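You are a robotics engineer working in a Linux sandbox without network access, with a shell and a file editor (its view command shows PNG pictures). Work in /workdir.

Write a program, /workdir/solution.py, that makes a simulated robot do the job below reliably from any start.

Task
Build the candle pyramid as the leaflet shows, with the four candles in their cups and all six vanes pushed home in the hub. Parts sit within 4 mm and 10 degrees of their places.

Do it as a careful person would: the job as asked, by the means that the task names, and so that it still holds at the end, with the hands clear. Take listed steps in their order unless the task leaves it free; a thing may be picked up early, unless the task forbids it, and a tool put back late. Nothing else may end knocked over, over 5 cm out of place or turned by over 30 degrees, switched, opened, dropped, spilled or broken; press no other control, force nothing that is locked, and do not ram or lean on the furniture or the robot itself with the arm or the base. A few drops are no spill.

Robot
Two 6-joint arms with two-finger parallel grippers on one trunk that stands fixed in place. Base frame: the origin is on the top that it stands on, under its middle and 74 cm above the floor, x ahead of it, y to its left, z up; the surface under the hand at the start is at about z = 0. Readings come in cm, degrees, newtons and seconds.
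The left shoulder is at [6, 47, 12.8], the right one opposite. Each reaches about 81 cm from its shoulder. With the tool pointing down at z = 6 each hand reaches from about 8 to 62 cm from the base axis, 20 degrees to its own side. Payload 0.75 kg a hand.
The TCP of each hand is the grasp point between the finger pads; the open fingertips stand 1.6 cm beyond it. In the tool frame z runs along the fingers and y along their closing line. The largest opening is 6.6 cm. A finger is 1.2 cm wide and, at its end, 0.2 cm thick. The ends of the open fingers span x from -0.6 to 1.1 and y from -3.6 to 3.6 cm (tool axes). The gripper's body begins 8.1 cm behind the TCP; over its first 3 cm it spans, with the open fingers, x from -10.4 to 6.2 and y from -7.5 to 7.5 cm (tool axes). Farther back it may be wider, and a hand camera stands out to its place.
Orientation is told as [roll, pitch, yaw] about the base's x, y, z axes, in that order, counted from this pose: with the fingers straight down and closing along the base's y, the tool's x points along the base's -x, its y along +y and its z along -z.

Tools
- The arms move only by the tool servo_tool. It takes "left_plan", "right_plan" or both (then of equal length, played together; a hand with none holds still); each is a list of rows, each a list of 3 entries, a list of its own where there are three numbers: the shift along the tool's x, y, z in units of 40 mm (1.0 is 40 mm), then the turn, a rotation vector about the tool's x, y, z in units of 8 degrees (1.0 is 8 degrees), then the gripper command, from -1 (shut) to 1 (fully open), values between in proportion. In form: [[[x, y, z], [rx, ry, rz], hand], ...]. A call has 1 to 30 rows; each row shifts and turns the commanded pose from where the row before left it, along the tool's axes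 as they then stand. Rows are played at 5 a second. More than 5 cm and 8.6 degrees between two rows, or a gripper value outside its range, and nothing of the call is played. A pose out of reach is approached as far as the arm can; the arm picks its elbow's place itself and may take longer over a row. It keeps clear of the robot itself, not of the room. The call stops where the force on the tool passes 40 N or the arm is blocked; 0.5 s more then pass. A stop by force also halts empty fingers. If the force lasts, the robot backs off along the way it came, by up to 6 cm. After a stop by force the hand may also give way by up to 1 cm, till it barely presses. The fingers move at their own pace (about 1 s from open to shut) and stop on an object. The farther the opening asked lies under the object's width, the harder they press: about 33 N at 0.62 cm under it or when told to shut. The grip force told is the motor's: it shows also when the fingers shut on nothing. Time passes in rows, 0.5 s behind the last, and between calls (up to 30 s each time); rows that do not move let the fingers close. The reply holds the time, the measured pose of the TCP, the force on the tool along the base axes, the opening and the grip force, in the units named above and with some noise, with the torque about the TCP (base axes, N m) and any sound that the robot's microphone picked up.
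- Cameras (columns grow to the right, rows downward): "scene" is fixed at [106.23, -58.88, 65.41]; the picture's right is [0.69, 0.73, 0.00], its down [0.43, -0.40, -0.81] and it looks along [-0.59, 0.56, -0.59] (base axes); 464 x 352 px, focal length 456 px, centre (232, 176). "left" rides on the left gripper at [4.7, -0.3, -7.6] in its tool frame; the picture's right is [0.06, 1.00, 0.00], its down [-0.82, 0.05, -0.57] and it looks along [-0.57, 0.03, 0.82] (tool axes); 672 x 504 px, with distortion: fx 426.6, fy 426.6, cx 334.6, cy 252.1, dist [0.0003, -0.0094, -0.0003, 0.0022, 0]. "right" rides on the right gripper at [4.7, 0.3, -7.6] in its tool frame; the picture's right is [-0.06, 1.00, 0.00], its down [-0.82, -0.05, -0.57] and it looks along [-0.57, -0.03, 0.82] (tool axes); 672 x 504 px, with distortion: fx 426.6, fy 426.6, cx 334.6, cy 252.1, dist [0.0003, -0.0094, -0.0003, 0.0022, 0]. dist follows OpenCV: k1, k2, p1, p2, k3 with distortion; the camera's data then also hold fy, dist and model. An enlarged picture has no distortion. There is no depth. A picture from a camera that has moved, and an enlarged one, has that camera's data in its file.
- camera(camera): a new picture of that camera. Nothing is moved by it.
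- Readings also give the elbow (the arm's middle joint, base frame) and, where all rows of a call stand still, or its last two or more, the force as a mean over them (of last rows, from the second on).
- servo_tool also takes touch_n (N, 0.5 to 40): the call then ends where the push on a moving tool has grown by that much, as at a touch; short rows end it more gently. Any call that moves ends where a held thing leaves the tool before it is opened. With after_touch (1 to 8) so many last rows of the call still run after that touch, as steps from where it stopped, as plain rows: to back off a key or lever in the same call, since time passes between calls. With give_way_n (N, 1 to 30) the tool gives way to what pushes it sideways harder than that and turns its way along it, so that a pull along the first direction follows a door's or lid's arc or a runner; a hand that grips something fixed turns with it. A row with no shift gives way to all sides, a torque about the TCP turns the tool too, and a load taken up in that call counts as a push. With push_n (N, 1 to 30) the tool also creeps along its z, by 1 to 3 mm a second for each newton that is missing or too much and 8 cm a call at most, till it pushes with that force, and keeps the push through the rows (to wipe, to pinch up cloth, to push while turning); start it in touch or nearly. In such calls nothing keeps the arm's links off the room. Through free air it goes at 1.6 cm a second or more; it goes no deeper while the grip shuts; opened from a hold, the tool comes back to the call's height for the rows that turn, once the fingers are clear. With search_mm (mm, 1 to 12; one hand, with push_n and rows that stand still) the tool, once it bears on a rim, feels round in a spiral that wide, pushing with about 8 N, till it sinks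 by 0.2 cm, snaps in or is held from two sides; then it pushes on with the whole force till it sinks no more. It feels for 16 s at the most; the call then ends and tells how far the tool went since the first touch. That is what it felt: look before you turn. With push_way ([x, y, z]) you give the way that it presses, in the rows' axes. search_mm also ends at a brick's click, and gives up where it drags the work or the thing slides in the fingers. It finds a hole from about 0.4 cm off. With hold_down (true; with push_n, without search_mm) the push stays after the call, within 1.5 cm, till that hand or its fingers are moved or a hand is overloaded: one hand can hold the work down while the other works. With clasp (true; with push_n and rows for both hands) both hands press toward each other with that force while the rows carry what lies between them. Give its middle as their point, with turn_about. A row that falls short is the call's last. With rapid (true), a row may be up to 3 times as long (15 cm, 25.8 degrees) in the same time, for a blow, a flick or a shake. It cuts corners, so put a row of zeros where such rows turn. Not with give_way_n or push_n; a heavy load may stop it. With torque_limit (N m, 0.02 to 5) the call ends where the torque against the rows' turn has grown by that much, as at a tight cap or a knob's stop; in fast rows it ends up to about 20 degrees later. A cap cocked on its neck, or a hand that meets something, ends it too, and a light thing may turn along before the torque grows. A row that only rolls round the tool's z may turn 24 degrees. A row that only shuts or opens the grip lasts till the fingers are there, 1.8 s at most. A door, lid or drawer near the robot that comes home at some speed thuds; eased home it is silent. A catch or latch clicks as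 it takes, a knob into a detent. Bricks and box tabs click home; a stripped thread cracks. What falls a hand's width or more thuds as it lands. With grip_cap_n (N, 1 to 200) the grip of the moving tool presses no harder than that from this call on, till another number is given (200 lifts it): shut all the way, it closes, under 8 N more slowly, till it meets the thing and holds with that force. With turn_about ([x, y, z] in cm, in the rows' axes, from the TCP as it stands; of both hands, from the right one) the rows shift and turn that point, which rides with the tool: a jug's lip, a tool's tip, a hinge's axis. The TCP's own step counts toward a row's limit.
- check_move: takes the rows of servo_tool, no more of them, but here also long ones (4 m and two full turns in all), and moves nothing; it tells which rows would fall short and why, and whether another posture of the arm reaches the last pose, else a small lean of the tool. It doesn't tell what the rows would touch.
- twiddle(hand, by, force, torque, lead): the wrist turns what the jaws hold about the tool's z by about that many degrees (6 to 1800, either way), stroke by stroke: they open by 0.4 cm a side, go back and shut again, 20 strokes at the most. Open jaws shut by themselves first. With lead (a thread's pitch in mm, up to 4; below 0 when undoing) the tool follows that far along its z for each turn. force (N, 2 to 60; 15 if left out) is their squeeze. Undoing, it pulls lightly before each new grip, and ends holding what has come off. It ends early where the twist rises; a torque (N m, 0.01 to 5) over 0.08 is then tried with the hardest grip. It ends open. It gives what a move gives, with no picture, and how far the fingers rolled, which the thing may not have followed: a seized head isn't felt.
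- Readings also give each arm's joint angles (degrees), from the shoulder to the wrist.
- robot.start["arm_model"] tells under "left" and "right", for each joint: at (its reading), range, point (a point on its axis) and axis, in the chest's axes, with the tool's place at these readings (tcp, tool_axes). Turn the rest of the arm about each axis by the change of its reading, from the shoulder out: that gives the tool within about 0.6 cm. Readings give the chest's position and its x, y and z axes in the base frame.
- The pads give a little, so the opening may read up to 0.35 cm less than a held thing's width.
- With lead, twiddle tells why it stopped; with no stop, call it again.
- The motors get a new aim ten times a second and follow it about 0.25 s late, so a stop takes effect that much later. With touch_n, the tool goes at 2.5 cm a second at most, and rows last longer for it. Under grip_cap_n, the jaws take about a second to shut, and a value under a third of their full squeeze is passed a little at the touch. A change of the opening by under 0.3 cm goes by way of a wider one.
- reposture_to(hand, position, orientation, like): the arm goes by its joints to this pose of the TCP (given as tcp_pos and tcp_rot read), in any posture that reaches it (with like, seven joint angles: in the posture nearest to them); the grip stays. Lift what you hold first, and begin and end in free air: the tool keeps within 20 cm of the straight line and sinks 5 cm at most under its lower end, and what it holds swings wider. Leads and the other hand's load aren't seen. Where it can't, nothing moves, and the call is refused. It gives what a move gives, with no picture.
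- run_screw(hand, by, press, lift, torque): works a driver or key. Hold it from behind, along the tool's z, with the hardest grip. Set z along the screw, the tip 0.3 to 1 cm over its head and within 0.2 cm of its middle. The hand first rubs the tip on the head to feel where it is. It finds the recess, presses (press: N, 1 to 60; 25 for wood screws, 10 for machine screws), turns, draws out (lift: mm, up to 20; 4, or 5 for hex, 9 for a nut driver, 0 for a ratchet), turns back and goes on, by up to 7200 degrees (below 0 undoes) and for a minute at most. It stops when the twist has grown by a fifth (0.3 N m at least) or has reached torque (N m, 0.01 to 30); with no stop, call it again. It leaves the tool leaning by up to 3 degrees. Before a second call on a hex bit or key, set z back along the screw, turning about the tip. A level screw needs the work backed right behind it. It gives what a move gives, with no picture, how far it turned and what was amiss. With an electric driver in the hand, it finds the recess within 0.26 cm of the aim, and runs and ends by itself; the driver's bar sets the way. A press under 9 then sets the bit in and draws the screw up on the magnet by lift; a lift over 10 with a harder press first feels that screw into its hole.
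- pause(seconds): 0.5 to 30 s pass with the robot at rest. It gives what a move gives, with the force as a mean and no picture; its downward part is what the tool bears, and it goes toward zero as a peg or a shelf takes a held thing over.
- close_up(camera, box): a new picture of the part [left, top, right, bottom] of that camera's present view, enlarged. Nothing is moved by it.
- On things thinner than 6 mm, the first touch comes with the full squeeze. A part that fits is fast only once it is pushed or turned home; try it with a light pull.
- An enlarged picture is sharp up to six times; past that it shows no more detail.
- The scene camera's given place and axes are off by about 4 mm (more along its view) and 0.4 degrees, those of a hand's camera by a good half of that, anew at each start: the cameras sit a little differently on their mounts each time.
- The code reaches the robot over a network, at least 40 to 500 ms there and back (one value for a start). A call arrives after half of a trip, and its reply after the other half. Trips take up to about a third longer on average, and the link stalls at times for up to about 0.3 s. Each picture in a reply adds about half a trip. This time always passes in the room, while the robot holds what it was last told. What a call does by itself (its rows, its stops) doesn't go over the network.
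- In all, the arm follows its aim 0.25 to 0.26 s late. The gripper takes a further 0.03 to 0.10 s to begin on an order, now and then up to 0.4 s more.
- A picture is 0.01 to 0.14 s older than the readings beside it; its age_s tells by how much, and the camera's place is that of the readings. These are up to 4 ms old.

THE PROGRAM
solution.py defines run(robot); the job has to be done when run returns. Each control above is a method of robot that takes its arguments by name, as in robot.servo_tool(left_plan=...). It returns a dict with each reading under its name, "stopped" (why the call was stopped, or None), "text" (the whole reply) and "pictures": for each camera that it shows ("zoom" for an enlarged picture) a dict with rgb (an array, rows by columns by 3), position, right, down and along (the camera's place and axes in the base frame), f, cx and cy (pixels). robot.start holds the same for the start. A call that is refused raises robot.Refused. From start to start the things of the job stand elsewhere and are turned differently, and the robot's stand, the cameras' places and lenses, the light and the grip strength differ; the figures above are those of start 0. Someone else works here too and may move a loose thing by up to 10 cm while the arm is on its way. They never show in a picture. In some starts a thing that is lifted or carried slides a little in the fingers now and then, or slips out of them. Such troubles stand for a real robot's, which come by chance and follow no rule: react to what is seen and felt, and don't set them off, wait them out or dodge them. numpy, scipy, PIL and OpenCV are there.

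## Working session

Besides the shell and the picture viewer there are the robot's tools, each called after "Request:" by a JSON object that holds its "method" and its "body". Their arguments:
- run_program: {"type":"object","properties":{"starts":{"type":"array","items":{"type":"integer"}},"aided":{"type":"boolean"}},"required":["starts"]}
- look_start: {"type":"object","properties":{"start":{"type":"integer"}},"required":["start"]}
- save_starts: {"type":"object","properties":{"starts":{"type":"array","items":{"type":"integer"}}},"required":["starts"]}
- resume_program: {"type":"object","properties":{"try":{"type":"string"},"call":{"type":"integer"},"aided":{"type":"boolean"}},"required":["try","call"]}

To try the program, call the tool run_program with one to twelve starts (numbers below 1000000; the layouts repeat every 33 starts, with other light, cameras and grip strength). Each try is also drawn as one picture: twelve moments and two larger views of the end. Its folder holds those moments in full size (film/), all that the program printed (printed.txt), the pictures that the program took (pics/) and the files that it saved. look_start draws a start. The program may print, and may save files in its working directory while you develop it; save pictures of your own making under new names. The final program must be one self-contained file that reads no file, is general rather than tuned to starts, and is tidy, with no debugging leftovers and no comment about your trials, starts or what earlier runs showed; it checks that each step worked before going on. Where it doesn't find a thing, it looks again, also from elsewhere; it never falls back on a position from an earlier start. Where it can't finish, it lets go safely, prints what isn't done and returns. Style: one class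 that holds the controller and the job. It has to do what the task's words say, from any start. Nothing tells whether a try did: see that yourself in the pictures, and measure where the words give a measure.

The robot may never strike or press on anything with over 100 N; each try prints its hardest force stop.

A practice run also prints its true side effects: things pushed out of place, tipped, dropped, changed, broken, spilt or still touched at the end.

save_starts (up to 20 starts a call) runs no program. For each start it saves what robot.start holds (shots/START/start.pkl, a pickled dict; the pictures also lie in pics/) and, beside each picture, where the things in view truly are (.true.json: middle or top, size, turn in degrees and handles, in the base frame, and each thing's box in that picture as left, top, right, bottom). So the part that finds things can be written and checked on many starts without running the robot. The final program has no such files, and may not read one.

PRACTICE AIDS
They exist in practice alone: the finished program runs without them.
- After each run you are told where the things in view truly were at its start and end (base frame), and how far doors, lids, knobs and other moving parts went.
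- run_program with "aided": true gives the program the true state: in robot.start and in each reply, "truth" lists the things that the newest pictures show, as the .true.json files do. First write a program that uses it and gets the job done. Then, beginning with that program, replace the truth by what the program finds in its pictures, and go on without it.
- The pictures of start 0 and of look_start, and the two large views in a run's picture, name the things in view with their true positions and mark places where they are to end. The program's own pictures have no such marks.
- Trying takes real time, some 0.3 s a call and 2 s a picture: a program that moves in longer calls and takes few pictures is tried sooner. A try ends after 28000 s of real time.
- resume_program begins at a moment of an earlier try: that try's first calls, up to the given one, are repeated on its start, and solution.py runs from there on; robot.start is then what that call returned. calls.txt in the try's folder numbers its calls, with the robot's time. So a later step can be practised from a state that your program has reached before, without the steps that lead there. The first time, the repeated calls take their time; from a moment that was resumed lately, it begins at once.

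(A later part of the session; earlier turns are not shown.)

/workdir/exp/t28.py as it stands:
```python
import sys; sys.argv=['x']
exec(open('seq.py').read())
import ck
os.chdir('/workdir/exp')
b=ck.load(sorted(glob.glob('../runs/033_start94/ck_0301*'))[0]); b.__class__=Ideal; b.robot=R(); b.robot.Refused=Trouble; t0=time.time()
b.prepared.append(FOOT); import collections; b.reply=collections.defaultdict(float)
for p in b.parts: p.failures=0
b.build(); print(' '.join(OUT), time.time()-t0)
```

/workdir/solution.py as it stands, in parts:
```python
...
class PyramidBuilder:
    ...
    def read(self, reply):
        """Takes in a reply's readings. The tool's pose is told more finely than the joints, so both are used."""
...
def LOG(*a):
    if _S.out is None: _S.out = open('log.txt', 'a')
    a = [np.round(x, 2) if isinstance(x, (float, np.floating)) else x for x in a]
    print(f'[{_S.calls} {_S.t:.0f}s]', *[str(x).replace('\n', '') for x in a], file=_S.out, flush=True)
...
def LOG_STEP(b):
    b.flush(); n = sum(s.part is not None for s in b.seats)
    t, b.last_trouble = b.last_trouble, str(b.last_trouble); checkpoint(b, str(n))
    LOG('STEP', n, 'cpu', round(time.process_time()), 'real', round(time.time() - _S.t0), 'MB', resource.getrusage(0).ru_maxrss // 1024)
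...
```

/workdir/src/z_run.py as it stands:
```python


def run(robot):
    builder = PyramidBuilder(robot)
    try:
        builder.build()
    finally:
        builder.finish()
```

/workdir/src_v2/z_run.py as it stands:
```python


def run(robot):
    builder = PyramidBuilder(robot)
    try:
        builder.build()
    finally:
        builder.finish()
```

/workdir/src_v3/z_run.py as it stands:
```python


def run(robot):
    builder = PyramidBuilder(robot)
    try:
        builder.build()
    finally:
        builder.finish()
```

```bash
cd /workdir; cat src/a_geom.py src/b_view.py
```

```text
"""Builds the candle pyramid of the leaflet with two soft arms and three cameras.

Lengths are in cm, angles in degrees unless a name says otherwise. A pose is a 4 x 4 matrix.
"""
import heapq
from functools import lru_cache
from itertools import chain, islice, product, takewhile
from types import SimpleNamespace

import cv2
import numpy as np

cv2.setNumThreads(1)
norm = np.linalg.norm
EX, EY, EZ = np.eye(3)


class Record(SimpleNamespace):
    """Named values, told apart by identity."""
    __eq__, __ne__, __hash__ = object.__eq__, object.__ne__, object.__hash__


# ---------------------------------------------------------------- poses

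def turn(axis, degrees):
    return cv2.Rodrigues(np.asarray(axis, float) * np.radians(degrees))[0]


def pose(rotation=None, place=(0, 0, 0)):
    T = np.eye(4)
    if rotation is not None:
        T[:3, :3] = rotation
    T[:3, 3] = place
    return T


def shift(x=0., y=0., z=0.):
    return pose(None, (x, y, z))


def spin(axis, degrees):
    return pose(turn(axis, degrees))


def inverse(T):
    return pose(T[:3, :3].T, -T[:3, :3].T @ T[:3, 3])


def carry(T, points):
    return np.asarray(points, float) @ T[:3, :3].T + T[:3, 3]


def rotation_vector(R):
    """In radians."""
    return cv2.Rodrigues(np.ascontiguousarray(R[:3, :3]))[0].ravel()


def nudge(twist):
    """The pose of a small shift (cm) and turn (radians)."""
    return pose(cv2.Rodrigues(np.asarray(twist[3:], float))[0], twist[:3])


def offset(A, B):
    """The nudge that leads from one pose to another."""
    step = inverse(A) @ B
    return np.r_[step[:3, 3], rotation_vector(step)]


def unit(v):
    return v / np.maximum(norm(v, axis=-1, keepdims=True), 1e-12)


def cross(a, b):
    return a[..., [1, 2, 0]] * b[..., [2, 0, 1]] - a[..., [2, 0, 1]] * b[..., [1, 2, 0]]


def twists(T):
    """Maps a small shift and turn in T's own axes to a twist about the base's origin."""
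    R = T[:3, :3]
    A = np.zeros((6, 6))
    A[:3, :3] = A[3:, 3:] = R
    A[:3, 3:] = cross(T[:3, 3], R.T).T
    return A


def spread(shifts, turns):
    """The covariance of shifts and turns with these standard deviations."""
    return np.diag(np.r_[np.broadcast_to(shifts, 3), np.radians(np.broadcast_to(turns, 3))] ** 2)


def angle_between(a, b):
    return float(np.degrees(np.arccos(np.clip(unit(a) @ unit(b), -1, 1))))


def tilt(a, b):
    """The least turn that brings one direction onto another."""
    return turn(unit(cross(a, b)), angle_between(a, b))


def heading(v):
    return float(np.degrees(np.arctan2(v[1], v[0])))


def wrap(degrees, period=360.):
    return (degrees + period / 2) % period - period / 2


def aim(azimuth, pitch, roll=0.):
    """Tool axes for fingers that point to this azimuth, this far below level; at roll 0 the camera is below."""
    return turn(EZ, azimuth) @ turn(EY, 90 + pitch) @ turn(EZ, roll)


# ---------------------------------------------------------------- solids

PALE, RED, BRASS, WAX, DARK, WHITE, GREEN, BLACK, BOARD = range(9)
UNSEEN = -1


def loft(rings, material, at=None, creases=True, caps=(True, True), turned=False):
    """A solid through a stack of counter-clockwise rings: its edges, faces, convex slices and bounding box."""
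    rings, at = np.asarray(rings, float), np.eye(4) if at is None else at
    low, high = rings.min((0, 1)), rings.max((0, 1))
    half = (high - low) / 2
    box = inverse(at @ shift(*(low + half))), np.r_[0, 0, half[2], half[0]] if turned else np.r_[half, 0]
    rings = carry(at, rings)
    count, sides = rings.shape[:2]
    following = np.roll(rings, -1, 1)
    walls = cross(following[1:] - rings[:-1], rings[1:] - following[:-1])
    areas = norm(walls, axis=2) / 2
    walls = unit(walls)
    ups = unit(cross(rings, following).sum(1))
    around = np.concatenate([np.tile(-ups[:1, None], (1, sides, 1)), walls, np.tile(ups[-1:, None], (1, sides, 1))])
    used = slice(0 if caps[0] else 1, count if caps[1] else count - 1)
    edges = np.concatenate([
        np.stack([rings, following, around[:-1], around[1:]], 2)[used].reshape(-1, 4, 3),
        np.stack([rings[:-1], rings[1:], np.roll(walls, 1, 1), walls], 2).transpose(1, 0, 2, 3).reshape(-1, 4, 3)])
    sharp = creases & ((edges[:, 2] * edges[:, 3]).sum(1) < 0.83)
    faces = [(np.stack([rings[:-1], following[:-1], following[1:], rings[1:]], 2).reshape(-1, 4, 3),
              walls.reshape(-1, 3), areas.ravel())]
    for end, sign in ((0, -1), (-1, 1)):
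        if caps[end]:
            middle = np.tile(rings[end].mean(0), (sides, 1))
            faces.append((np.stack([rings[end], following[end], middle, middle], 1), np.tile(sign * ups[end], (sides, 1)),
                          norm(cross(rings[end] - middle, following[end] - middle), axis=1) / 2))
    slices = []
    for k in range(count - 1):
        if (rings[k + 1].mean(0) - rings[k].mean(0)) @ ups[k] > 0.02:
            pick = np.linspace(0, sides, 12, endpoint=False).astype(int)
            normals = np.concatenate([walls[k, pick], [-ups[k], ups[k + 1]]])
            through = np.concatenate([rings[k, pick], [rings[k, 0], rings[k + 1, 0]]])
            corners = rings[k:k + 2].reshape(-1, 3)
            slices.append((normals, (normals * through).sum(1), corners.mean(0),
                           norm(corners - corners.mean(0), axis=1).max()))
    return Record(edges=edges, sharp=sharp, faces=[np.concatenate(f) for f in zip(*faces)], slices=slices,
                  material=material, corners=rings.reshape(-1, 3), boxes=[box])


def lathe(profile, material, at=None, sides=24, **options):
    """A turned solid; the profile's (radius, height) pairs run up its outside and down into a bore."""
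    angles = np.arange(sides) * 2 * np.pi / sides
    rings = np.array([np.stack([r * np.cos(angles), r * np.sin(angles), np.full(sides, z)], 1) for r, z in profile])
    return loft(rings, material, at, turned=True, **options)


def rectangle(x0, x1, y0, y1, z):
    return [(x0, y0, z), (x1, y0, z), (x1, y1, z), (x0, y1, z)]


def block(xs, ys, zs, material, at=None, bevel=0.):
    if bevel:
        (x0, x1), (y0, y1), b = xs, ys, bevel
        rings = [[(x0 + b + i, y0 + i, z), (x1 - b - i, y0 + i, z), (x1 - i, y0 + b + i, z), (x1 - i, y1 - b - i, z),
                  (x1 - b - i, y1 - i, z), (x0 + b + i, y1 - i, z), (x0 + i, y1 - b - i, z), (x0 + i, y0 + b + i, z)]
                 for z, i in ((zs[0], b), (zs[0] + b, 0), (zs[1] - b, 0), (zs[1], b))]
    else:
        rings = [rectangle(*xs, *ys, z) for z in zs]
    return loft(rings, material, at, creases=not bevel)


def bore(profile, at=None, sides=24):
    """The rims of a hole in a face, from its mouth inward."""
    (r, z), (_, depth) = profile[0], profile[-1]
    solid = lathe([(r + .05, z)] + profile + [(profile[-1][0], depth - .1)], UNSEEN, at, sides, caps=(False, False))
    rims = len(profile) * sides
    solid.edges, solid.sharp = solid.edges[:rims], np.ones(rims, bool)
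    return solid


def shape(solids, dots=260):
    """Joins solids into a model: edges to fit, coloured dots on its skin, slices that hide things."""
    quads, normals, areas = (np.concatenate([s.faces[k] for s in solids]) for k in range(3))
    materials = np.concatenate([np.full(len(s.faces[2]), s.material) for s in solids])
    share = areas * (materials != UNSEEN) * np.where(np.isin(materials, (RED, GREEN)), 3, 1)
    random = np.random.default_rng(0)
    pick = np.searchsorted(np.cumsum(share), (np.arange(dots) + .5) / dots * share.sum())
    a, b = random.uniform(.12, .88, (2, dots, 1))
    q = quads[pick]
    slices = [np.array(column) for column in zip(*[piece for s in solids for piece in s.slices])]
    corners = np.concatenate([s.corners for s in solids])
    middle = (corners.min(0) + corners.max(0)) / 2
    frames, sizes = (np.array(column) for column in zip(*[b for s in solids if s.material != UNSEEN for b in s.boxes]))
    return Record(edges=np.concatenate([s.edges for s in solids]), sharp=np.concatenate([s.sharp for s in solids]),
                  edge_material=np.concatenate([np.full(len(s.edges), s.material) for s in solids]),
                  dots=(q[:, 0] * (1 - a) + q[:, 1] * a) * (1 - b * b) + (q[:, 3] * (1 - a) + q[:, 2] * a) * b * b,
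                  dot_normals=normals[pick], dot_material=materials[pick], corners=corners,
                  planes=slices[0], levels=slices[1], centres=slices[2], radii=slices[3],
                  box_frames=frames, box_sizes=sizes, middle=middle, radius=norm(corners - middle, axis=1).max())


def joined(placed):
    """One model to fit, made of (model, pose) pairs."""
    def both(points, normals):
        return [np.concatenate([carry(T, points(m)) for m, T in placed]),
                np.concatenate([normals(m) @ T[:3, :3].T for m, T in placed])]
    model = gather_slices(placed, everything=True)
    model.edges = np.concatenate(both(lambda m: m.edges[:, :2], lambda m: m.edges[:, 2:]), 1)
    model.dots, model.dot_normals = both(lambda m: m.dots, lambda m: m.dot_normals)
    for name in ('sharp', 'edge_material', 'dot_material'):
        setattr(model, name, np.concatenate([getattr(m, name) for m, _ in placed]))
    model.corners = np.concatenate([carry(T, m.corners) for m, T in placed])
    model.middle = model.corners.mean(0)
    model.radius = norm(model.corners - model.middle, axis=1).max()
    return model


def boxes(placed):
    """The rounded boxes that bound (model, pose) pairs."""
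    frames = np.concatenate([m.box_frames @ inverse(T) for m, T in placed])
    sizes = np.concatenate([m.box_sizes for m, _ in placed])
    middles = -np.einsum('nji,nj->ni', frames[:, :3, :3], frames[:, :3, 3])
    halves = np.einsum('nji,nj->ni', np.abs(frames[:, :3, :3]), sizes[:, :3] + sizes[:, 3:] * (1, 1, 0))
    return Record(frames=frames, sizes=sizes, lows=middles - halves, highs=middles + halves)


def box_distances(frames, sizes, points):
    """How far each point is from each rounded box; below zero inside it."""
    local = np.abs(frames[:, :3, :3] @ points.T + frames[:, :3, 3:]) - sizes[:, :3, None]
    x, y, z = local[:, 0], local[:, 1], local[:, 2]
    flat = np.sqrt(np.maximum(x, 0) ** 2 + np.maximum(y, 0) ** 2) + np.minimum(np.maximum(x, y), 0) - sizes[:, 3:]
    return np.sqrt(np.maximum(flat, 0) ** 2 + np.maximum(z, 0) ** 2) + np.minimum(np.maximum(flat, z), 0)


def distances(bounds, points, far=5.):
    """How far each point is from the nearest box, up to far."""
    low, high = points.min(0) - far, points.max(0) + far
    near = ((bounds.lows < high) & (bounds.highs > low)).all(1)
    return box_distances(bounds.frames[near], bounds.sizes[near], points).min(0, initial=far)


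# ---------------------------------------------------------------- pictures

def project(view, points):
    """Pixels and depths of points given in the camera's axes."""
    depth = np.maximum(points[..., 2], .5)
    x, y = points[..., 0] / depth, points[..., 1] / depth
    if view.dist is not None:
        k1, k2, p1, p2, k3 = view.dist
        r2 = np.minimum(x * x + y * y, 1.5)
        radial = 1 + r2 * (k1 + r2 * (k2 + r2 * k3))
        x, y = (x * radial + 2 * p1 * x * y + p2 * (r2 + 2 * x * x), y * radial + p1 * (r2 + 2 * y * y) + 2 * p2 * x * y)
    return np.stack([view.cx + view.f * x, view.cy + view.fy * y], -1)


def picture_pose(picture):
    u, _, vt = np.linalg.svd(np.array([picture['right'], picture['down'], picture['along']], float).T)
    return pose(u @ vt, picture['position'])


def make_view(picture):
    """A picture with its lens, brightened if it is underexposed."""
    rgb = np.ascontiguousarray(picture['rgb'][..., :3])
    gain = float(np.clip(185 / (np.percentile(rgb[::4, ::4].max(2), 96) + 1), 1, 8))
    rgb = cv2.convertScaleAbs(rgb, alpha=gain)
    return Record(rgb=rgb, size=np.array(rgb.shape[1::-1]), f=picture['f'], fy=picture.get('fy', picture['f']),
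                  cx=picture['cx'] - .5, cy=picture['cy'] - .5, dist=picture.get('dist'), cast=(0., 0.))


def sight_lines(view, pixels):
    return unit(np.c_[(pixels - (view.cx, view.cy)) / (view.f, view.fy), np.ones(len(pixels))])


def inside(view, pixels, margin=0.):
    return ((pixels >= margin) & (pixels <= view.size - 1 - margin)).all(-1)


def gather_slices(placed, everything=False):
    """The convex slices of (model, pose) pairs in a camera's axes, but for those that the camera is in."""
    planes = [m.planes @ T[:3, :3].T for m, T in placed]
    levels = np.concatenate([m.levels + p @ T[:3, 3] for (m, T), p in zip(placed, planes)])
    keep = (levels < 0).any(1) | everything
    return Record(planes=np.concatenate(planes)[keep], levels=levels[keep],
                  centres=np.concatenate([carry(T, m.centres) for m, T in placed])[keep],
                  radii=np.concatenate([m.radii for m, _ in placed])[keep])


def hidden(points, slices):
    """Which points a camera at the origin cannot see for the slices."""
    reach = norm(points, axis=1)
    rays = points / reach[:, None]
    along = rays @ slices.centres.T
    near = ((slices.centres ** 2).sum(1) - along ** 2 < slices.radii ** 2) & (along - slices.radii < reach[:, None])
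    ray, piece = np.nonzero(near)
    rate = (slices.planes[piece] @ rays[ray, :, None])[..., 0]
    meet = (slices.levels[piece] - .012) / np.where(np.abs(rate) < 1e-9, 1e-9, rate)
    enter = np.where(rate < 0, meet, 0).max(1, initial=0)
    leave = np.minimum(np.where(rate >= 0, meet, np.inf).min(1, initial=np.inf), reach[ray] - .03)
    out = np.zeros(len(points), bool)
    out[ray[enter < leave]] = True
    return out


def edge_points(view, model, T, slices, most=220, spacing=3.):
    """Evenly spread points on the visible edges of a model whose pose in the camera's axes is T."""
    eye = inverse(T)[:3, 3]
    edges = model.edges
    sight = unit(eye - edges[:, 0])
    facing = (edges[:, 2:] * sight[:, None]).sum(2)
    outline = (facing[:, 0] > 0) != (facing[:, 1] > 0)
    index = np.nonzero(outline | (model.sharp & (facing.min(1) > .12)))[0]
    ends = carry(T, edges[index, :2])
    pixels = project(view, ends)
    seen = (ends[..., 2].min(1) > 1) & (pixels.max(1) > 0).all(1) & (pixels.min(1) < view.size).all(1)
    length = np.minimum(norm(pixels[:, 1] - pixels[:, 0], axis=1), view.size[0]) * seen
    total = np.cumsum(length)
    count = int(min(most, total[-1] / spacing)) if len(total) else 0
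    if count < 1:
        return None
    marks = (np.arange(count) + .5) / count * total[-1]
    k = np.searchsorted(total, marks)
    part = ((total[k] - marks) / length[k])[:, None]
    points = ends[k, 0] * part + ends[k, 1] * (1 - part)
    keep = inside(view, project(view, points), 2)
    possible = keep.sum()
    if slices is not None:
        keep[keep] = ~hidden(points[keep], slices)
    if not keep.any():
        return None
    k, points, part = k[keep], points[keep], part[keep]
    way = unit(pixels[k, 1] - pixels[k, 0])
    normals = np.stack([way[:, 1], -way[:, 0]], 1)
    edge = index[k]
    outward = project(view, points + .02 * (edges[edge, 2] + edges[edge, 3]) @ T[:3, :3].T) - project(view, points)
    normals *= np.where((outward * normals).sum(1) < 0, -1, 1)[:, None]
    return Record(local=carry(inverse(T), points), normals=normals, outline=outline[edge], edge=edge, part=part,
                  material=model.edge_material[edge], step=total[-1] / count, share=len(k) / max(possible, 1))


def pixel_rates(view, points):
    """How pixels move with a small shift and turn of their points, all in the camera's axes: n x 2 x 6."""
    x, y, z = points.T
    zero, x, y = np.zeros_like(z), x / z, y / z
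    return view.f * np.stack([np.stack([1 / z, zero, -x / z, -x * y, 1 + x * x, -y], 1),
                              np.stack([zero, 1 / z, -y / z, -1 - y * y, x * y, x], 1)], 1)


def edge_profiles(view, pixels, normals, reach):
    """Colour contrast across each edge point, at every half pixel up to reach on both sides."""
    offsets = np.arange(-2 * reach - 2, 2 * reach + 3) / 2
    along = np.stack([-normals[:, 1], normals[:, 0]], 1)
    spots = (pixels[:, None, None] + offsets[None, None, :, None] * normals[:, None, None]
             + np.array([-1.2, 0, 1.2])[None, :, None, None] * along[:, None, None]).astype(np.float32)
    colours = cv2.remap(view.tone, spots.reshape(-1, len(offsets), 2), None, cv2.INTER_LINEAR,
                        borderMode=cv2.BORDER_REPLICATE).reshape(len(pixels), 3, len(offsets), 3).mean(1)
    return offsets[1:-1], norm(colours[:, 2:] - colours[:, :-2], axis=2)


def edge_peaks(offsets, contrast):
    """Places and strengths of the contrast's peaks; strength 0 where there is none."""
    before, here, after = contrast[:, :-2], contrast[:, 1:-1], contrast[:, 2:]
    peak = (here > before) & (here >= after)
    places = offsets[1:-1] + .25 * (after - before) / np.where(peak, 2 * here - before - after, np.inf)
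    return places, here * peak


def tone_of(rgb):
    """The picture in channels in which a change of hue counts for more than a shadow."""
    root = np.sqrt(cv2.GaussianBlur(rgb, (0, 0), .6).astype(np.float32) + 8)
    return cv2.transform(root, np.array([[.33, .33, .33], [1, -1, 0], [.4, .4, -.8]], np.float32))


def tints(rgb):
    """How much redder than green, and how much greener than blue, as logarithms."""
    logs = np.log(rgb.astype(np.float32) + 6)
    return logs[..., 0] - logs[..., 1], logs[..., 1] - logs[..., 2]


# For each material the soft limits of its hue, its saturation (the board's is 0.55) and its brightness.
ANY = -999, -998, 998, 999
COLOURS = {PALE: ((-25, 0, 32, 42), (.03, .1, .4, .62), (30, 70, 998, 999)),
           RED: ((54, 68, 105, 125), (.25, .5, 998, 999), (12, 30, 998, 999)),
           BRASS: ((-10, 5, 30, 42), (.62, .9, 998, 999), ANY),
           WAX: ((-8, 3, 26, 34), (.75, 1.05, 998, 999), (30, 60, 998, 999)),
           DARK: ((33, 41, 64, 115), (.12, .27, .95, 1.25), (20, 45, 998, 999)),
           WHITE: (ANY, (-2, -1, .13, .26), (80, 140, 998, 999)),
           GREEN: ((-110, -80, -22, -8), (.2, .45, 998, 999), (10, 25, 998, 999)),
           BLACK: (ANY, ANY, (-2, -1, 55, 95)),
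           BOARD: ((12, 21, 32, 40), (.33, .48, .8, 1.05), (30, 70, 998, 999))}
COLOUR_TABLES = [np.array([np.interp(steps, COLOURS[m][k], (0, 1, 1, 0)) for m in sorted(COLOURS)], np.float32).T
                 for k, steps in enumerate((np.arange(-180, 181), np.arange(361) / 100, np.arange(256)))]
BOARD_TINTS = np.array([.25, .5])
TELLING = np.array([.35, 1, .5, 1, 1, .7, 1, 1, 1])


def material_chances(view, materials=slice(None)):
    rgb = cv2.GaussianBlur(view.rgb, (0, 0), .7)
    red, yellow = tints(rgb)
    red, yellow = red - view.cast[0], yellow - view.cast[1]
    steps = np.degrees(np.arctan2(red, yellow)) + 180, np.minimum(np.hypot(red, yellow) * 100, 360), rgb.max(2)
    hue, saturation, brightness = (t[:, materials][s.astype(np.int32)] for t, s in zip(COLOUR_TABLES, steps))
    return hue * saturation * brightness


def window(view, pixels, margin, scale=1.):
    """The part of a view round these pixels, made ready for fitting; None if next to nothing is left."""
    low = np.clip(pixels.min(0) - margin, 0, view.size).astype(int)
    high = np.clip(pixels.max(0) + margin, 0, view.size).astype(int)
    size = ((high - low) * scale).astype(int)
    if size.min() < 20:
        return None
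    rgb = cv2.resize(view.rgb[low[1]:high[1], low[0]:high[0]], tuple(size), interpolation=cv2.INTER_AREA)
    kx, ky = size / (high - low)
    return Record(rgb=rgb, size=size, f=view.f * kx, fy=view.fy * ky, cx=(view.cx + .5 - low[0]) * kx - .5,
                  cy=(view.cy + .5 - low[1]) * ky - .5, dist=view.dist, cast=view.cast, tone=tone_of(rgb), maps={})


def enlarged(view, zoom):
    return Record(rgb=cv2.resize(view.rgb, None, fx=zoom, fy=zoom), size=view.size * zoom, f=view.f * zoom,
                  fy=view.fy * zoom, cx=(view.cx + .5) * zoom - .5, cy=(view.cy + .5) * zoom - .5, dist=None,
                  cast=view.cast)


def paste(view, tile):
    """Copies a sharper view of the same camera into a view, at that view's exposure."""
    k = view.f / tile.f
    move = np.array([[k, 0, view.cx - k * tile.cx], [0, k, view.cy - k * tile.cy]])
    rgb = cv2.warpAffine(tile.rgb, move, tuple(view.size), borderMode=cv2.BORDER_REPLICATE)
    (left, top), (right, bottom) = np.maximum(np.round([move @ (-.5, -.5, 1), move @ (*(tile.size - .5), 1)] + np.array(.5)), 0).astype(int)
    old, new = view.rgb[top:bottom, left:right], rgb[top:bottom, left:right]
    light = [cv2.blur(part.astype(np.float32) + 10, (61, 61)) for part in (old, new)]
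    old[:] = np.clip(new * light[0] / light[1], 0, 255)
```

```bash
cd /workdir; cat > final.sh <<'EOF'
#!/bin/bash
# final.sh : the tidy build, into $1 (default solution.py)
cd /workdir; out=${1:-solution.py}
cat src/[a-y]_*.py src/z_run.py | grep -v 'LOG(\|LOG_STEP(' > $out; python3 -m py_compile $out && python3 exp/lint.py $out
EOF
chmod +x final.sh; cat > exp/lint.py <<'EOF'
import ast,sys,builtins,re,collections
src=open(sys.argv[1]).read(); tree=ast.parse(src)
loads=collections.Counter(n.id for n in ast.walk(tree) if isinstance(n,ast.Name) and isinstance(n.ctx,ast.Load))
attrs=collections.Counter(n.attr for n in ast.walk(tree) if isinstance(n,ast.Attribute) and isinstance(n.ctx,ast.Load))
top=set()
for n in tree.body:
    if isinstance(n,(ast.FunctionDef,ast.ClassDef)): top.add(n.name)
    elif isinstance(n,(ast.Import,ast.ImportFrom)): top|={a.asname or a.name for a in n.names}
    else: top|={x.id for x in ast.walk(n) if isinstance(x,ast.Name) and isinstance(x.ctx,ast.Store)}
print('unused globals',[n for n in top if not loads[n]])
for c in tree.body:
    if isinstance(c,ast.ClassDef): print('unused methods',c.name,[f.name for f in c.body if isinstance(f,ast.FunctionDef) and not attrs[f.name] and f.name[:2]!='__'])
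stored={n.attr for n in ast.walk(tree) if isinstance(n,ast.Attribute) and isinstance(n.ctx,ast.Store)}
stored|={k.arg for n in ast.walk(tree) if isinstance(n,ast.Call) and getattr(n.func,'id','')=='Record' for k in n.keywords if k.arg}
print('unused fields',[a for a in stored if not attrs[a] and f"'{a}'" not in src])
def funcs(t):
    for n in t.body:
        if isinstance(n,ast.FunctionDef): yield n
        elif isinstance(n,ast.ClassDef): yield from funcs(n)
for f in funcs(tree):
    st={x.id for x in ast.walk(f) if isinstance(x,ast.Name) and isinstance(x.ctx,ast.Store)}|{x.arg for x in ast.walk(f) if isinstance(x,ast.arg)}|{x.name for x in ast.walk(f) if isinstance(x,(ast.FunctionDef,ast.ExceptHandler)) and x is not f and x.name}
    ld={x.id for x in ast.walk(f) if isinstance(x,ast.Name) and isinstance(x.ctx,ast.Load)}
    un=st-ld-{'_','self'}; ud=ld-st-top-set(dir(builtins))
    if un or ud: print(f.name,'unused',un,'undefined',ud)
    # defaults never overridden
    a=f.args; names=[x.arg for x in a.args]; off=names[:1]==['self']
    calls=[c for c in ast.walk(tree) if isinstance(c,ast.Call) and (getattr(c.func,'id',None)==f.name or getattr(c.func,'attr',None)==f.name)]
    for k,name in list(enumerate(names))[len(names)-len(a.defaults):] if a.defaults else ():
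        if not any(len(c.args)>k-off or any(w.arg in(name,None) for w in c.keywords) or any(isinstance(x,ast.Starred) for x in c.args) for c in calls): print(f.name,'default never changed:',name)
L=src.split('\n'); print(len(L),'lines; long:',[(i+1,len(l)) for i,l in enumerate(L) if len(l)>125])
EOF
./final.sh /tmp/final.py; cat exp/t28.out exp/seq[AB].out
```

```text
unused globals ['run']
unused methods Record []
unused methods Trouble []
unused methods PyramidBuilder []
unused fields ['edge', 'outline']
aim default never changed: roll
bore default never changed: sides
arm_solids default never changed: q
2530 lines; long: [(422, 129), (615, 126), (844, 140), (1342, 126), (1492, 126), (1624, 126), (1688, 127), (1759, 128), (1863, 126), (2091, 132), (2138, 131), (2293, 129), (2318, 128)]
Traceback (most recent call last):
  File "/workdir/exp/t28.py", line 8, in <module>
    b.build(); print(' '.join(OUT), time.time()-t0)
    ~~~~~~~^^
  File "/workdir/exp/_all.py", line 2526, in build
    LOG_STEP(self)
    ~~~~~~~~^^^^^^
  File "<string>", line 103, in LOG_STEP
AttributeError: 'Ideal' object has no attribute 'flush'
1 yoR12>k-33 yoL7>! yoL6> tuR2* poR5* poR2 yoL1 shR3 caL5 caR1 caR0> caL0 caR0 huR1 vaL0 vaL0 -70 vaL0 -70 vaL0 vaL2 -70 vaL1 96s 137MB 
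3 yoR4> tuR0 poR2 poR2 yoR1 shR3 caR0> caL0 caR0 caR3 caR0 huR1 vaL0 -60 vaL0 -60 vaL0 -60 vaL0 -60 vaL0 -60 vaL1 64s 138MB 
5 yoL5>h tuR1 poR2 poR2 yoL1 shR3 caR0> caL1 caR1 caR2 caR0 huR1 vaL0 vaL0 vaL3 +70 vaL0 +70 vaL1 +70 vaL0 60s 146MB 
7 tuR0 poR2 poR2 yoL5k-10 shR3 caR0> caL2 caR2 caR1 caR0 huR1 vaL0 vaL1 -60 vaL0 -60 vaL1 -60 vaL0 -60 vaL0 64s 154MB 
9 tuR0 poR2 poR2 yoR7k-33 shR3 caR0> caL1 caR0> caL2 caR0 caR0 huR1 vaL0 vaL1 -70 vaL0 vaL2 -70 vaL1 -70 vaL0 84s 154MB 
11 tuR1 poR2 poR2 yoL5k18 shR3 caR0> caL2 caR1 caR2 caR0 huR1 vaL0 vaL0 -60 vaL0 -60 vaL1 -60 vaL0 -60 vaL0 58s 154MB 
13 tuR0 poR2 poR2 yoL2 shR3 caR0> caL2 caR0 caR2 caR0 huR1 vaL0 vaL1 -60 vaL0 -60 vaL1 -60 vaL0 -60 vaL0 65s 169MB 
28 foot-14 0.0 yoL2> yoR4> tuR1 poR3 poR2 yoR3 shR3 caR3 caR1> caL0 caR1 caR1 huR1 vaL1 -60 vaL1 -60 vaL1 -60 vaL1 -60 vaL2 -60 vaL3 151s 144MB 
30 yoL14>k-10h tuR0 poR2 poR2 yoL1 shR3 caR0> caL2 caR1 caR2 caR0 huR1 vaL0 vaL0 -70 vaL0 vaL0 -70 vaL1 -70 vaL1 58s 144MB 
32 tuR2 poR2 poR2 yoL7k33 shR3 caR0> caL2 caR2 caR2 caR0 huR1 vaL0 vaL0 -70 vaL0 vaL3 -70 vaL1 -70 vaL1 63s 144MB 
29 tuR1 poR2 poR2 yoL3k10 shR3 caR0> caL1 caR1 caR2 caR0 huR1 vaL0 vaL1 vaL1 -70 vaL1 -70 vaL1 -70 vaL0 56s 150MB 
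31 tuR0 poR2 poR2 yoL3k10 shR3 caL5 caR2 caR1 caR0 huR1 vaL0 vaL0 -70 vaL0 vaL0 -70 vaL1 -70 vaL1 48s 150MB 
0 tuR0 poR2 poR2 yoL1 shR3 caR0> caL2 caR1 caR1 caR0 huR1 vaL0 vaL1 -60 vaL0 -60 vaL0 -60 vaL0 -50 vaL0 61s 164MB 
2 tuR3 poR3 poR2 yoL7k33 shR3 caR6> caL1 caR6> caL3 caR1 caR0 huR1 vaL0 vaL0 -70 vaL0 vaL2 -70 vaL1 -70 vaL1 119s 164MB 
```

```bash
cd /workdir; sed -i 's/^b.prepared.append(FOOT);/lib.LOG_STEP=lambda b:0; lib.LOG=lambda *a:0; b.prepared.append(FOOT);/' exp/t28.py; cat src/a_parts.py | sed -n '1,98p;136,149p;161,330p'
```

```text
# ---------------------------------------------------------------- the things of the job

BOARD_TOP, TABLE_EDGE, FOOT_TOP, FOOT_RADIUS = 1.4, 20., 1.6, 8.3
WORK_PLACE = np.array([(x, y, z) for x in (-26, 23) for y in (-50, 50) for z in (0, 8)])
POST_X, CUP_XY, POST_LENGTH, SHAFT_LENGTH, TENON = 6.2, 4.667, 13.7, 17., 1.3
HUB_HEIGHT, HUB_BORE = 16.2, 2.4
CUPS = [(x * CUP_XY, y * CUP_XY) for x in (-1, 1) for y in (-1, 1)]
HOLDERS = [(-11.15, y) for y in (-36.1, -31.3, -26.5, -21.7)]
SOCKETS = [spin(EZ, 60 * k) @ shift(2.8, 0, 3.6) @ spin(EY, -8) @ spin(EX, 30) for k in range(6)]
WIDEST = 6.6
GRIP_FORCE = {'candle': 14}
FINGER = (-.11, .85, .02, .14, 1.72), (-2.3, 2, .67, 2.67, -4)  # its x and y from..to, at its tip's z and its root's
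KNUCKLE = (-2.8, 2.8), (.75, 2.7), (-6.9, -4)
PALM = [((-2.7, 3.2), (-7.5, 7.5), (-9.8, -6.9)), ((-3.3, 1.9), (-2.2, 2.2), (-14.5, -9.8)),
        ((-2.8, 2.8), (-3, 3), (-23, -14.5)), ((3.2, 6.3), (-1.2, 1.2), (-9.2, -7.1)),
        ((-10.6, -5.6), (-2.2, 2.2), (-12.3, -7.7)), ((-7, -3.3), (-1.5, 1.5), (-14.5, -11.5))]


def tube(radius, heights, mouth, hole, material, at=None):
    """An upright tube with a chamfered mouth."""
    low, high = heights
    return lathe([(radius, low), (radius, high), (mouth, high), (hole, high + hole - mouth), (hole, low)],
                 material, at, caps=(True, False))


def foot_fittings():
    solids = [tube(.89, (0, 2.6), .56, .45, BRASS)]
    solids += [tube(1.1, (FOOT_TOP, 3), .63, .52, PALE, shift(x)) for x in (-POST_X, POST_X)]
    for x, y in CUPS:
        solids += [tube(1.05, (1.65, 3), .85, .75, BRASS, shift(x, y)), bore([(1.5, 1.65)], shift(x, y))]
    return solids


def foot_model():
    return shape([lathe([(8.68, .2), (8.68, .5), (FOOT_RADIUS, FOOT_TOP)], DARK, sides=64)] + foot_fittings())


def turntable_model():
    tiers = [(1.02, 2), (.6, 2.73)], [(.8, 2.73), (.5, 3.44)], [(.61, 3.44), (.18, 4.8)]
    return shape([lathe([(4, 0), (4, 1)], PALE, sides=48), lathe([(4, 1), (4, 1.4)], WHITE, sides=48),
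                  tube(.89, (1.4, 4.4), .65, .45, RED)]
                 + [lathe(tier, GREEN, shift(x)) for x in (-2.8, 2.8) for tier in tiers])


def post_model():
    half = [(.48, 3.06), (.78, 4.7), (.56, 6.21)]
    turned = half + [(.85, POST_LENGTH / 2)] + [(r, POST_LENGTH - z) for r, z in half[::-1]]
    solids = [lathe(turned, PALE, creases=False, caps=(False, False))]
    for end in (np.eye(4), shift(z=POST_LENGTH) @ spin(EX, 180)):
        solids += [lathe([(.4, 0), (.5, .1), (.5, TENON)], PALE, end, creases=False),
                   block((-.79, .79), (-.79, .79), (TENON, 3.06), RED, end, bevel=.07)]
    return shape(solids)


def yoke_model():
    holes = [bore([(r, 1.2)], face @ shift(x)) for x, r in ((-POST_X, .55), (0, .44), (POST_X, .55))
             for face in (np.eye(4), shift(z=1.2) @ spin(EX, 180))]
    return shape([block((-7.8, 7.8), (-1.2, 1.2), (0, 1.2), DARK)] + holes)


def shaft_model():
    return shape([lathe([(.34, 0), (.4, .06), (.4, SHAFT_LENGTH - .06), (.34, SHAFT_LENGTH)], BRASS, creases=False)])


def candle_model():
    return shape([lathe([(.66, 0), (.69, .1), (.69, 5.53), (.46, 5.8)], WAX)])


def hub_model():
    solids = [lathe([(1.04, 0), (1.04, 2.5)], BRASS), lathe([(1.4, 2.5), (1.4, 3.7), (.75, 4)], PALE),
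              lathe([(.78, 4), (.52, 4.35), (.8, 5.22), (.17, 6)], RED, creases=False)]
    for socket in SOCKETS:
        mouth = loft([rectangle(-.43 - k, .43 + k, -.63 - k, .63 + k, z) for k, z in ((.05, 0), (0, 0), (0, -.1))],
                     UNSEEN, socket @ spin(EY, 90), caps=(False, False))
        mouth.edges, mouth.sharp = mouth.edges[:4], np.ones(4, bool)
        solids += [block((-1.7, 0), (-.78, .78), (-.58, .58), PALE, socket), mouth]
    return shape(solids)


def vane_model():
    side = [(1.6, -.6), (4, -1.5), (7, -1.5), (7.48, -1.3), (7.68, -.82)]
    outline = side + [(x, -y) for x, y in side[::-1]]
    blade = loft([[(x, y, z) for x, y in outline] for z in (-.1, .1)], PALE)
    blade.boxes = [block((x, 7.68), (-y, y), (-.1, .1), PALE).boxes[0] for x, y in ((1.6, .8), (2.3, 1.1), (3, 1.5))]
    return shape([block((-TENON, 0), (-.5, .5), (-.3, .3), PALE), block((0, 1.6), (-.7, .7), (-.7, .7), RED, bevel=.085), blade])


def board_model():
    """The board with its candle holders and the shaft's cradles; the origin is on the table under its middle."""
    solids = [block((-16.5, 16.5), (-41, 41), (0, BOARD_TOP), BOARD)]
    solids[0].slices = []  # it hides next to nothing, and so cannot hide a part that is guessed too low
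    solids += [tube(1.17, (BOARD_TOP, 2.35), .82, .78, PALE, shift(*at)) for at in HOLDERS]
    solids += [block((-5.45, -2.85), (y - .5, y + .5), (BOARD_TOP, 2.6), PALE) for y in (-33.3, -20.9)]
    return shape(solids)


    return points[outer]


def box_skin(xs, ys, zs, spacing):
    return skin(np.stack(np.meshgrid(xs, ys, zs, indexing='ij'), -1), spacing)


def finger_skin(near, far, spacing):
    """Points on the finger at positive y, between two distances from its tip."""
    tip, root = np.array(FINGER)
    sections = [tip + (root - tip) * distance / (tip[4] - root[4]) for distance in (near, far)]
    return skin(np.array([[[(s[i], s[2 + j], s[4]) for s in sections] for j in (0, 1)] for i in (0, 1)]), spacing)




HAND_BALLS = np.concatenate([inner_balls(*box) for box in PALM] + [[(x, 0, 1.72, -.05) for x in FINGER[0][:2]]])


def outline_points(model):
    return np.concatenate([model.corners[::len(model.corners) // 60 + 1], model.dots[::3]])


def hand_points(gap):
    finger = FINGER_POINTS + (0, gap / 2, 0)
    return np.concatenate([finger, finger * (1, -1, 1), PALM_POINTS])


def kind(name, count, model, material, mark, mark_size, rests, period):
    """A kind of part: how to spot it (a mark of some material), how it usually lies, and what turn about the
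    vertical brings it onto itself then."""
    return Record(name=name, count=count, model=model, material=material, mark=np.array(mark, float),
                  mark_size=mark_size, rests=rests, period=period)


UPRIGHT, LYING = np.eye(3), turn(EY, 90)
FOOT = kind('foot', 1, foot_model(), DARK, (0, 0, 1.6), 13, [UPRIGHT], 180)
TURNTABLE = kind('turntable', 1, turntable_model(), RED, (0, 0, 3.2), 1.9, [UPRIGHT], 180)
POST = kind('post', 2, post_model(), RED, (0, 0, 2.2), 1.8, [LYING], 360)
YOKE = kind('yoke', 1, yoke_model(), DARK, (0, 0, .6), 2.4, [turn(EX, a) for a in (0, 30, -30, 90)], 180)
SHAFT = kind('shaft', 1, shaft_model(), BRASS, (0, 0, SHAFT_LENGTH / 2), 1.2, [LYING], 180)
CANDLE = kind('candle', 4, candle_model(), WAX, (0, 0, 3.4), 2.2, [UPRIGHT], 1)
HUB = kind('hub', 1, hub_model(), RED, (0, 0, 5), 1.5, [UPRIGHT], 60)
VANE = kind('vane', 6, vane_model(), RED, (.8, 0, 0), 1.6, [UPRIGHT], 360)
KINDS = FOOT, TURNTABLE, POST, YOKE, SHAFT, CANDLE, HUB, VANE

# Where the board holds parts ready, in its axes.
STORES = {'post': [shift(x, -24.75, BOARD_TOP + .8) @ spin(EX, 90) for x in (1.85, 6.85)],
          'shaft': [shift(-4.15, -18.6, 2.6) @ spin(EX, 90)],
          'candle': [shift(x, y, BOARD_TOP) for x, y in HOLDERS]}


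def can_lie(model, R):
    """Whether a thing that is turned so is near enough to lying flat or standing upright."""
    offsets = model.middle - model.corners
    stands = abs(R[2, 2]) > .97 and model.radius < 9 * np.ptp(offsets[:, 0]) / 4
    return stands or (offsets @ R[2, :3]).max() < 1.6 * offsets.max(0).min() + 1.7


def resting_poses(sort, eye, ray, R, ground_under):
    """Poses (board's axes) at which a part that is turned by R lies on the ground, its mark on a ray."""
    poses, mark, lowest = [], R @ sort.mark, sort.model.corners[(sort.model.corners @ R[2]).argmin()]
    for level in (BOARD_TOP, 0, BOARD_TOP + FOOT_TOP):
        T = pose(R, eye + ray * (level + mark[2] - lowest @ R[2] - eye[2]) / ray[2] - mark)
        middle = carry(T, sort.model.middle)
        feet = [middle + (1.2, 1.2, 0), middle - (1.2, 1.2, 0)] + [carry(T, lowest)] * int(abs(R[2]).max() < .99)
        if middle[0] < TABLE_EDGE + 3 and level in ground_under(np.array(feet)):
            poses.append(T)
    return poses


def at_height(T, eye, height):
    """A pose moved along the line of sight to a height."""
    return pose(T[:3, :3], eye + (T[:3, 3] - eye) * (height - eye[2]) / (T[2, 3] - eye[2]))


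def grounded(model, T, eye, ground_under):
    """The place along the line of sight at which a thing with this pose (board's axes) rests on what is under it."""
    points, ray = carry(T, np.concatenate([model.corners[::3], model.dots])), unit(T[:3, 3] - eye)
    moves = np.arange(-3, 3, .1)[:, None] * ray
    sunk = (ground_under(points + moves[:, None]) - points[:, 2] - moves[:, 2:] > .1).mean(1) > .01
    return T[:3, 3] + moves[np.argmax(sunk) - 1 if sunk.any() and not sunk[0] else len(moves) // 2]


def lying(model, R):
    """The pose of a thing that is turned by R and rests on the board's middle."""
    return pose(R, (0, 0, BOARD_TOP + ((model.middle - model.corners) @ R[2]).max()) - R @ model.middle)


def grip_rows(middle, width, face=np.eye(3), cost=0., angles=range(0, 360, 10), flips=(0, 180), depths=(1.5, 1., .52)):
    """Grips that shut along face's y and reach past middle by a depth, as rows for grip_table."""
    return [(pose(face, middle) @ spin(EY, angle) @ spin(EZ, flip) @ shift(.09 * depth - .37, 0, depth - 1.72),
             (*middle, 1), width, width + 2 * room, cost + dear + tight, False)
            for angle in angles for flip in flips for depth, dear in zip(depths, (0, .15, .5))
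            for room, tight in ((.55, 0), (.25, .7))]


def grip_table(seating, others=()):
    """Grips that are firm enough to seat a part, and others that only serve to move it. Each has the tool's pose and
    the gripped point in the part's axes, the width there, the opening before, a cost, and whether it hooks into a hole."""
    columns = map(np.array, zip(*chain(*seating, *others)))
    grips = Record(**dict(zip(('poses', 'middles', 'widths', 'gaps', 'costs', 'hooks'), columns)), least=1)
    grips.seats = np.arange(len(grips.poses)) < sum(map(len, seating))
    return grips


def hand_for(station, k, grips, grip):
    """The hand's pose for a grip of a part at a station's k-th pose, or for many such pairs."""
    hands = station.skewed[k] @ grips.poses[grip]
    hands[..., 3:] += (station.poses[k] - station.skewed[k]) @ grips.middles[grip, :, None]
    return hands


def opening_for(station, k, grips, grip):
    skew = np.radians(abs(station.skews[k]))
    return grips.gaps[grip] + grips.widths[grip] * (1 / np.cos(skew) - 1) + (.3 if grips.hooks[grip] else 1.8) * np.tan(skew)


def round_grips(height, width, cost=0.):
    return [grip_rows((0, 0, height), width, turn(EZ, angle), cost) for angle in range(0, 180, 10)]


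def spins(step):
    return np.array([spin(EZ, angle) for angle in range(0, 360, step)])


def end_for_end(length, turns):
    return np.concatenate([turns, turns @ shift(z=length) @ spin(EX, 180)])


def yoke_grips():
    """Across its width or its thickness; or between an end and the hole there, with a finger's corner in the hole."""
    def rows(x, face, width, **options):
        return grip_rows((x, 0, .6), width, turn(EX, face), abs(x) / 4, range(180, 270, 5), depths=(.6, .12, -.25), **options)

    def hook(side, pitch):
        corner = 7.3, side * np.interp(pitch, (25, 50), (.3, 0)), np.interp(pitch, (25, 50), (.68, .58))
        tool = pose(aim(90 * side, pitch), corner) @ shift(-.85, 0, -1.72)
        return tool, (POST_X, 0, 1.2, 1), 1.05, 1.9, 3.5 + max(40 - pitch, pitch - 50, 0) / 8, True

    return grip_table([rows(x, 0, 2.4) for x in (-2, 0, 2)],
                      [rows(x, face, width, flips=(180,)) for x in (0, 3, 5, 6.5) for face, width in ((0, 2.4), (90, 1.2))]
                      + [[hook(side, pitch) for side in (-1, 1) for pitch in range(24, 66, 2)]])


def vane_grips():
    """On the collar: short of the hub's mouth and, where the fingers lie low over the blade, short of its neck."""
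    def rows(slope, face=0):
        tip = np.interp(slope, (40, 90, 140), (.52, .85, .7)), 0, np.interp(abs(slope - 90), (0, 30, 50), (-.45, -.2, 0))
        return grip_rows(turn(EX, face) @ tip, 1.4, turn(EX, face), max(55 - slope, 0) / 30, [270 - slope], depths=(0,))
    return grip_table([rows(slope) for slope in range(35, 101, 5)],
                      [rows(slope) for slope in range(105, 141, 5)] + [rows(slope, 90) for slope in range(40, 141, 10)])


FINE = range(0, 360, 5)
FOOT.grips = grip_table([grip_rows((POST_X, 0, 2.7), 2.2, turn(EZ, angle), 0, range(180, 240, 5), (180,), (.5, .2))
                         for angle in range(0, 360, 10)])
TURNTABLE.grips = grip_table(round_grips(3.4, 1.78))
POST.grips = grip_table([grip_rows((0, 0, POST_LENGTH - 2.2), 1.58, angles=FINE)])
YOKE.grips = yoke_grips()
SHAFT.grips = grip_table([grip_rows((0, 0, SHAFT_LENGTH - 1.1), .8, cost=cost, angles=FINE, depths=depths)
                          for cost, depths in ((0, (1.5, 1., .52)), (2, (.25, .05, -.12)))])
CANDLE.grips = grip_table([grip_rows((0, 0, z), 1.38, cost=cost, angles=range(180, 280, 5), depths=depths)
                           for z, cost, depths in ((4.4, 0, (1.5, .8)), (5.1, .3, (1.5, .8)), (4.4, 3, (.3, .1)))],
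                          [grip_rows((0, 0, 3), 1.38, cost=3, angles=range(240, 330, 10), flips=(180,), depths=(.3, .1))])
HUB.grips = grip_table(round_grips(5.15, 1.55) + round_grips(1.2, 2.08, .3))
VANE.grips = vane_grips()

# The turns that bring a part onto itself, which spare the tables above their copies.
TURNTABLE.alike = HUB.alike = np.eye(4)[None]
FOOT.alike, VANE.alike = spins(180), np.array([np.eye(4), spin(EX, 180)])
POST.alike, SHAFT.alike = end_for_end(POST_LENGTH, spins(90)), end_for_end(SHAFT_LENGTH, spins(10))
YOKE.alike, CANDLE.alike = end_for_end(1.2, spins(180)), spins(6)
```

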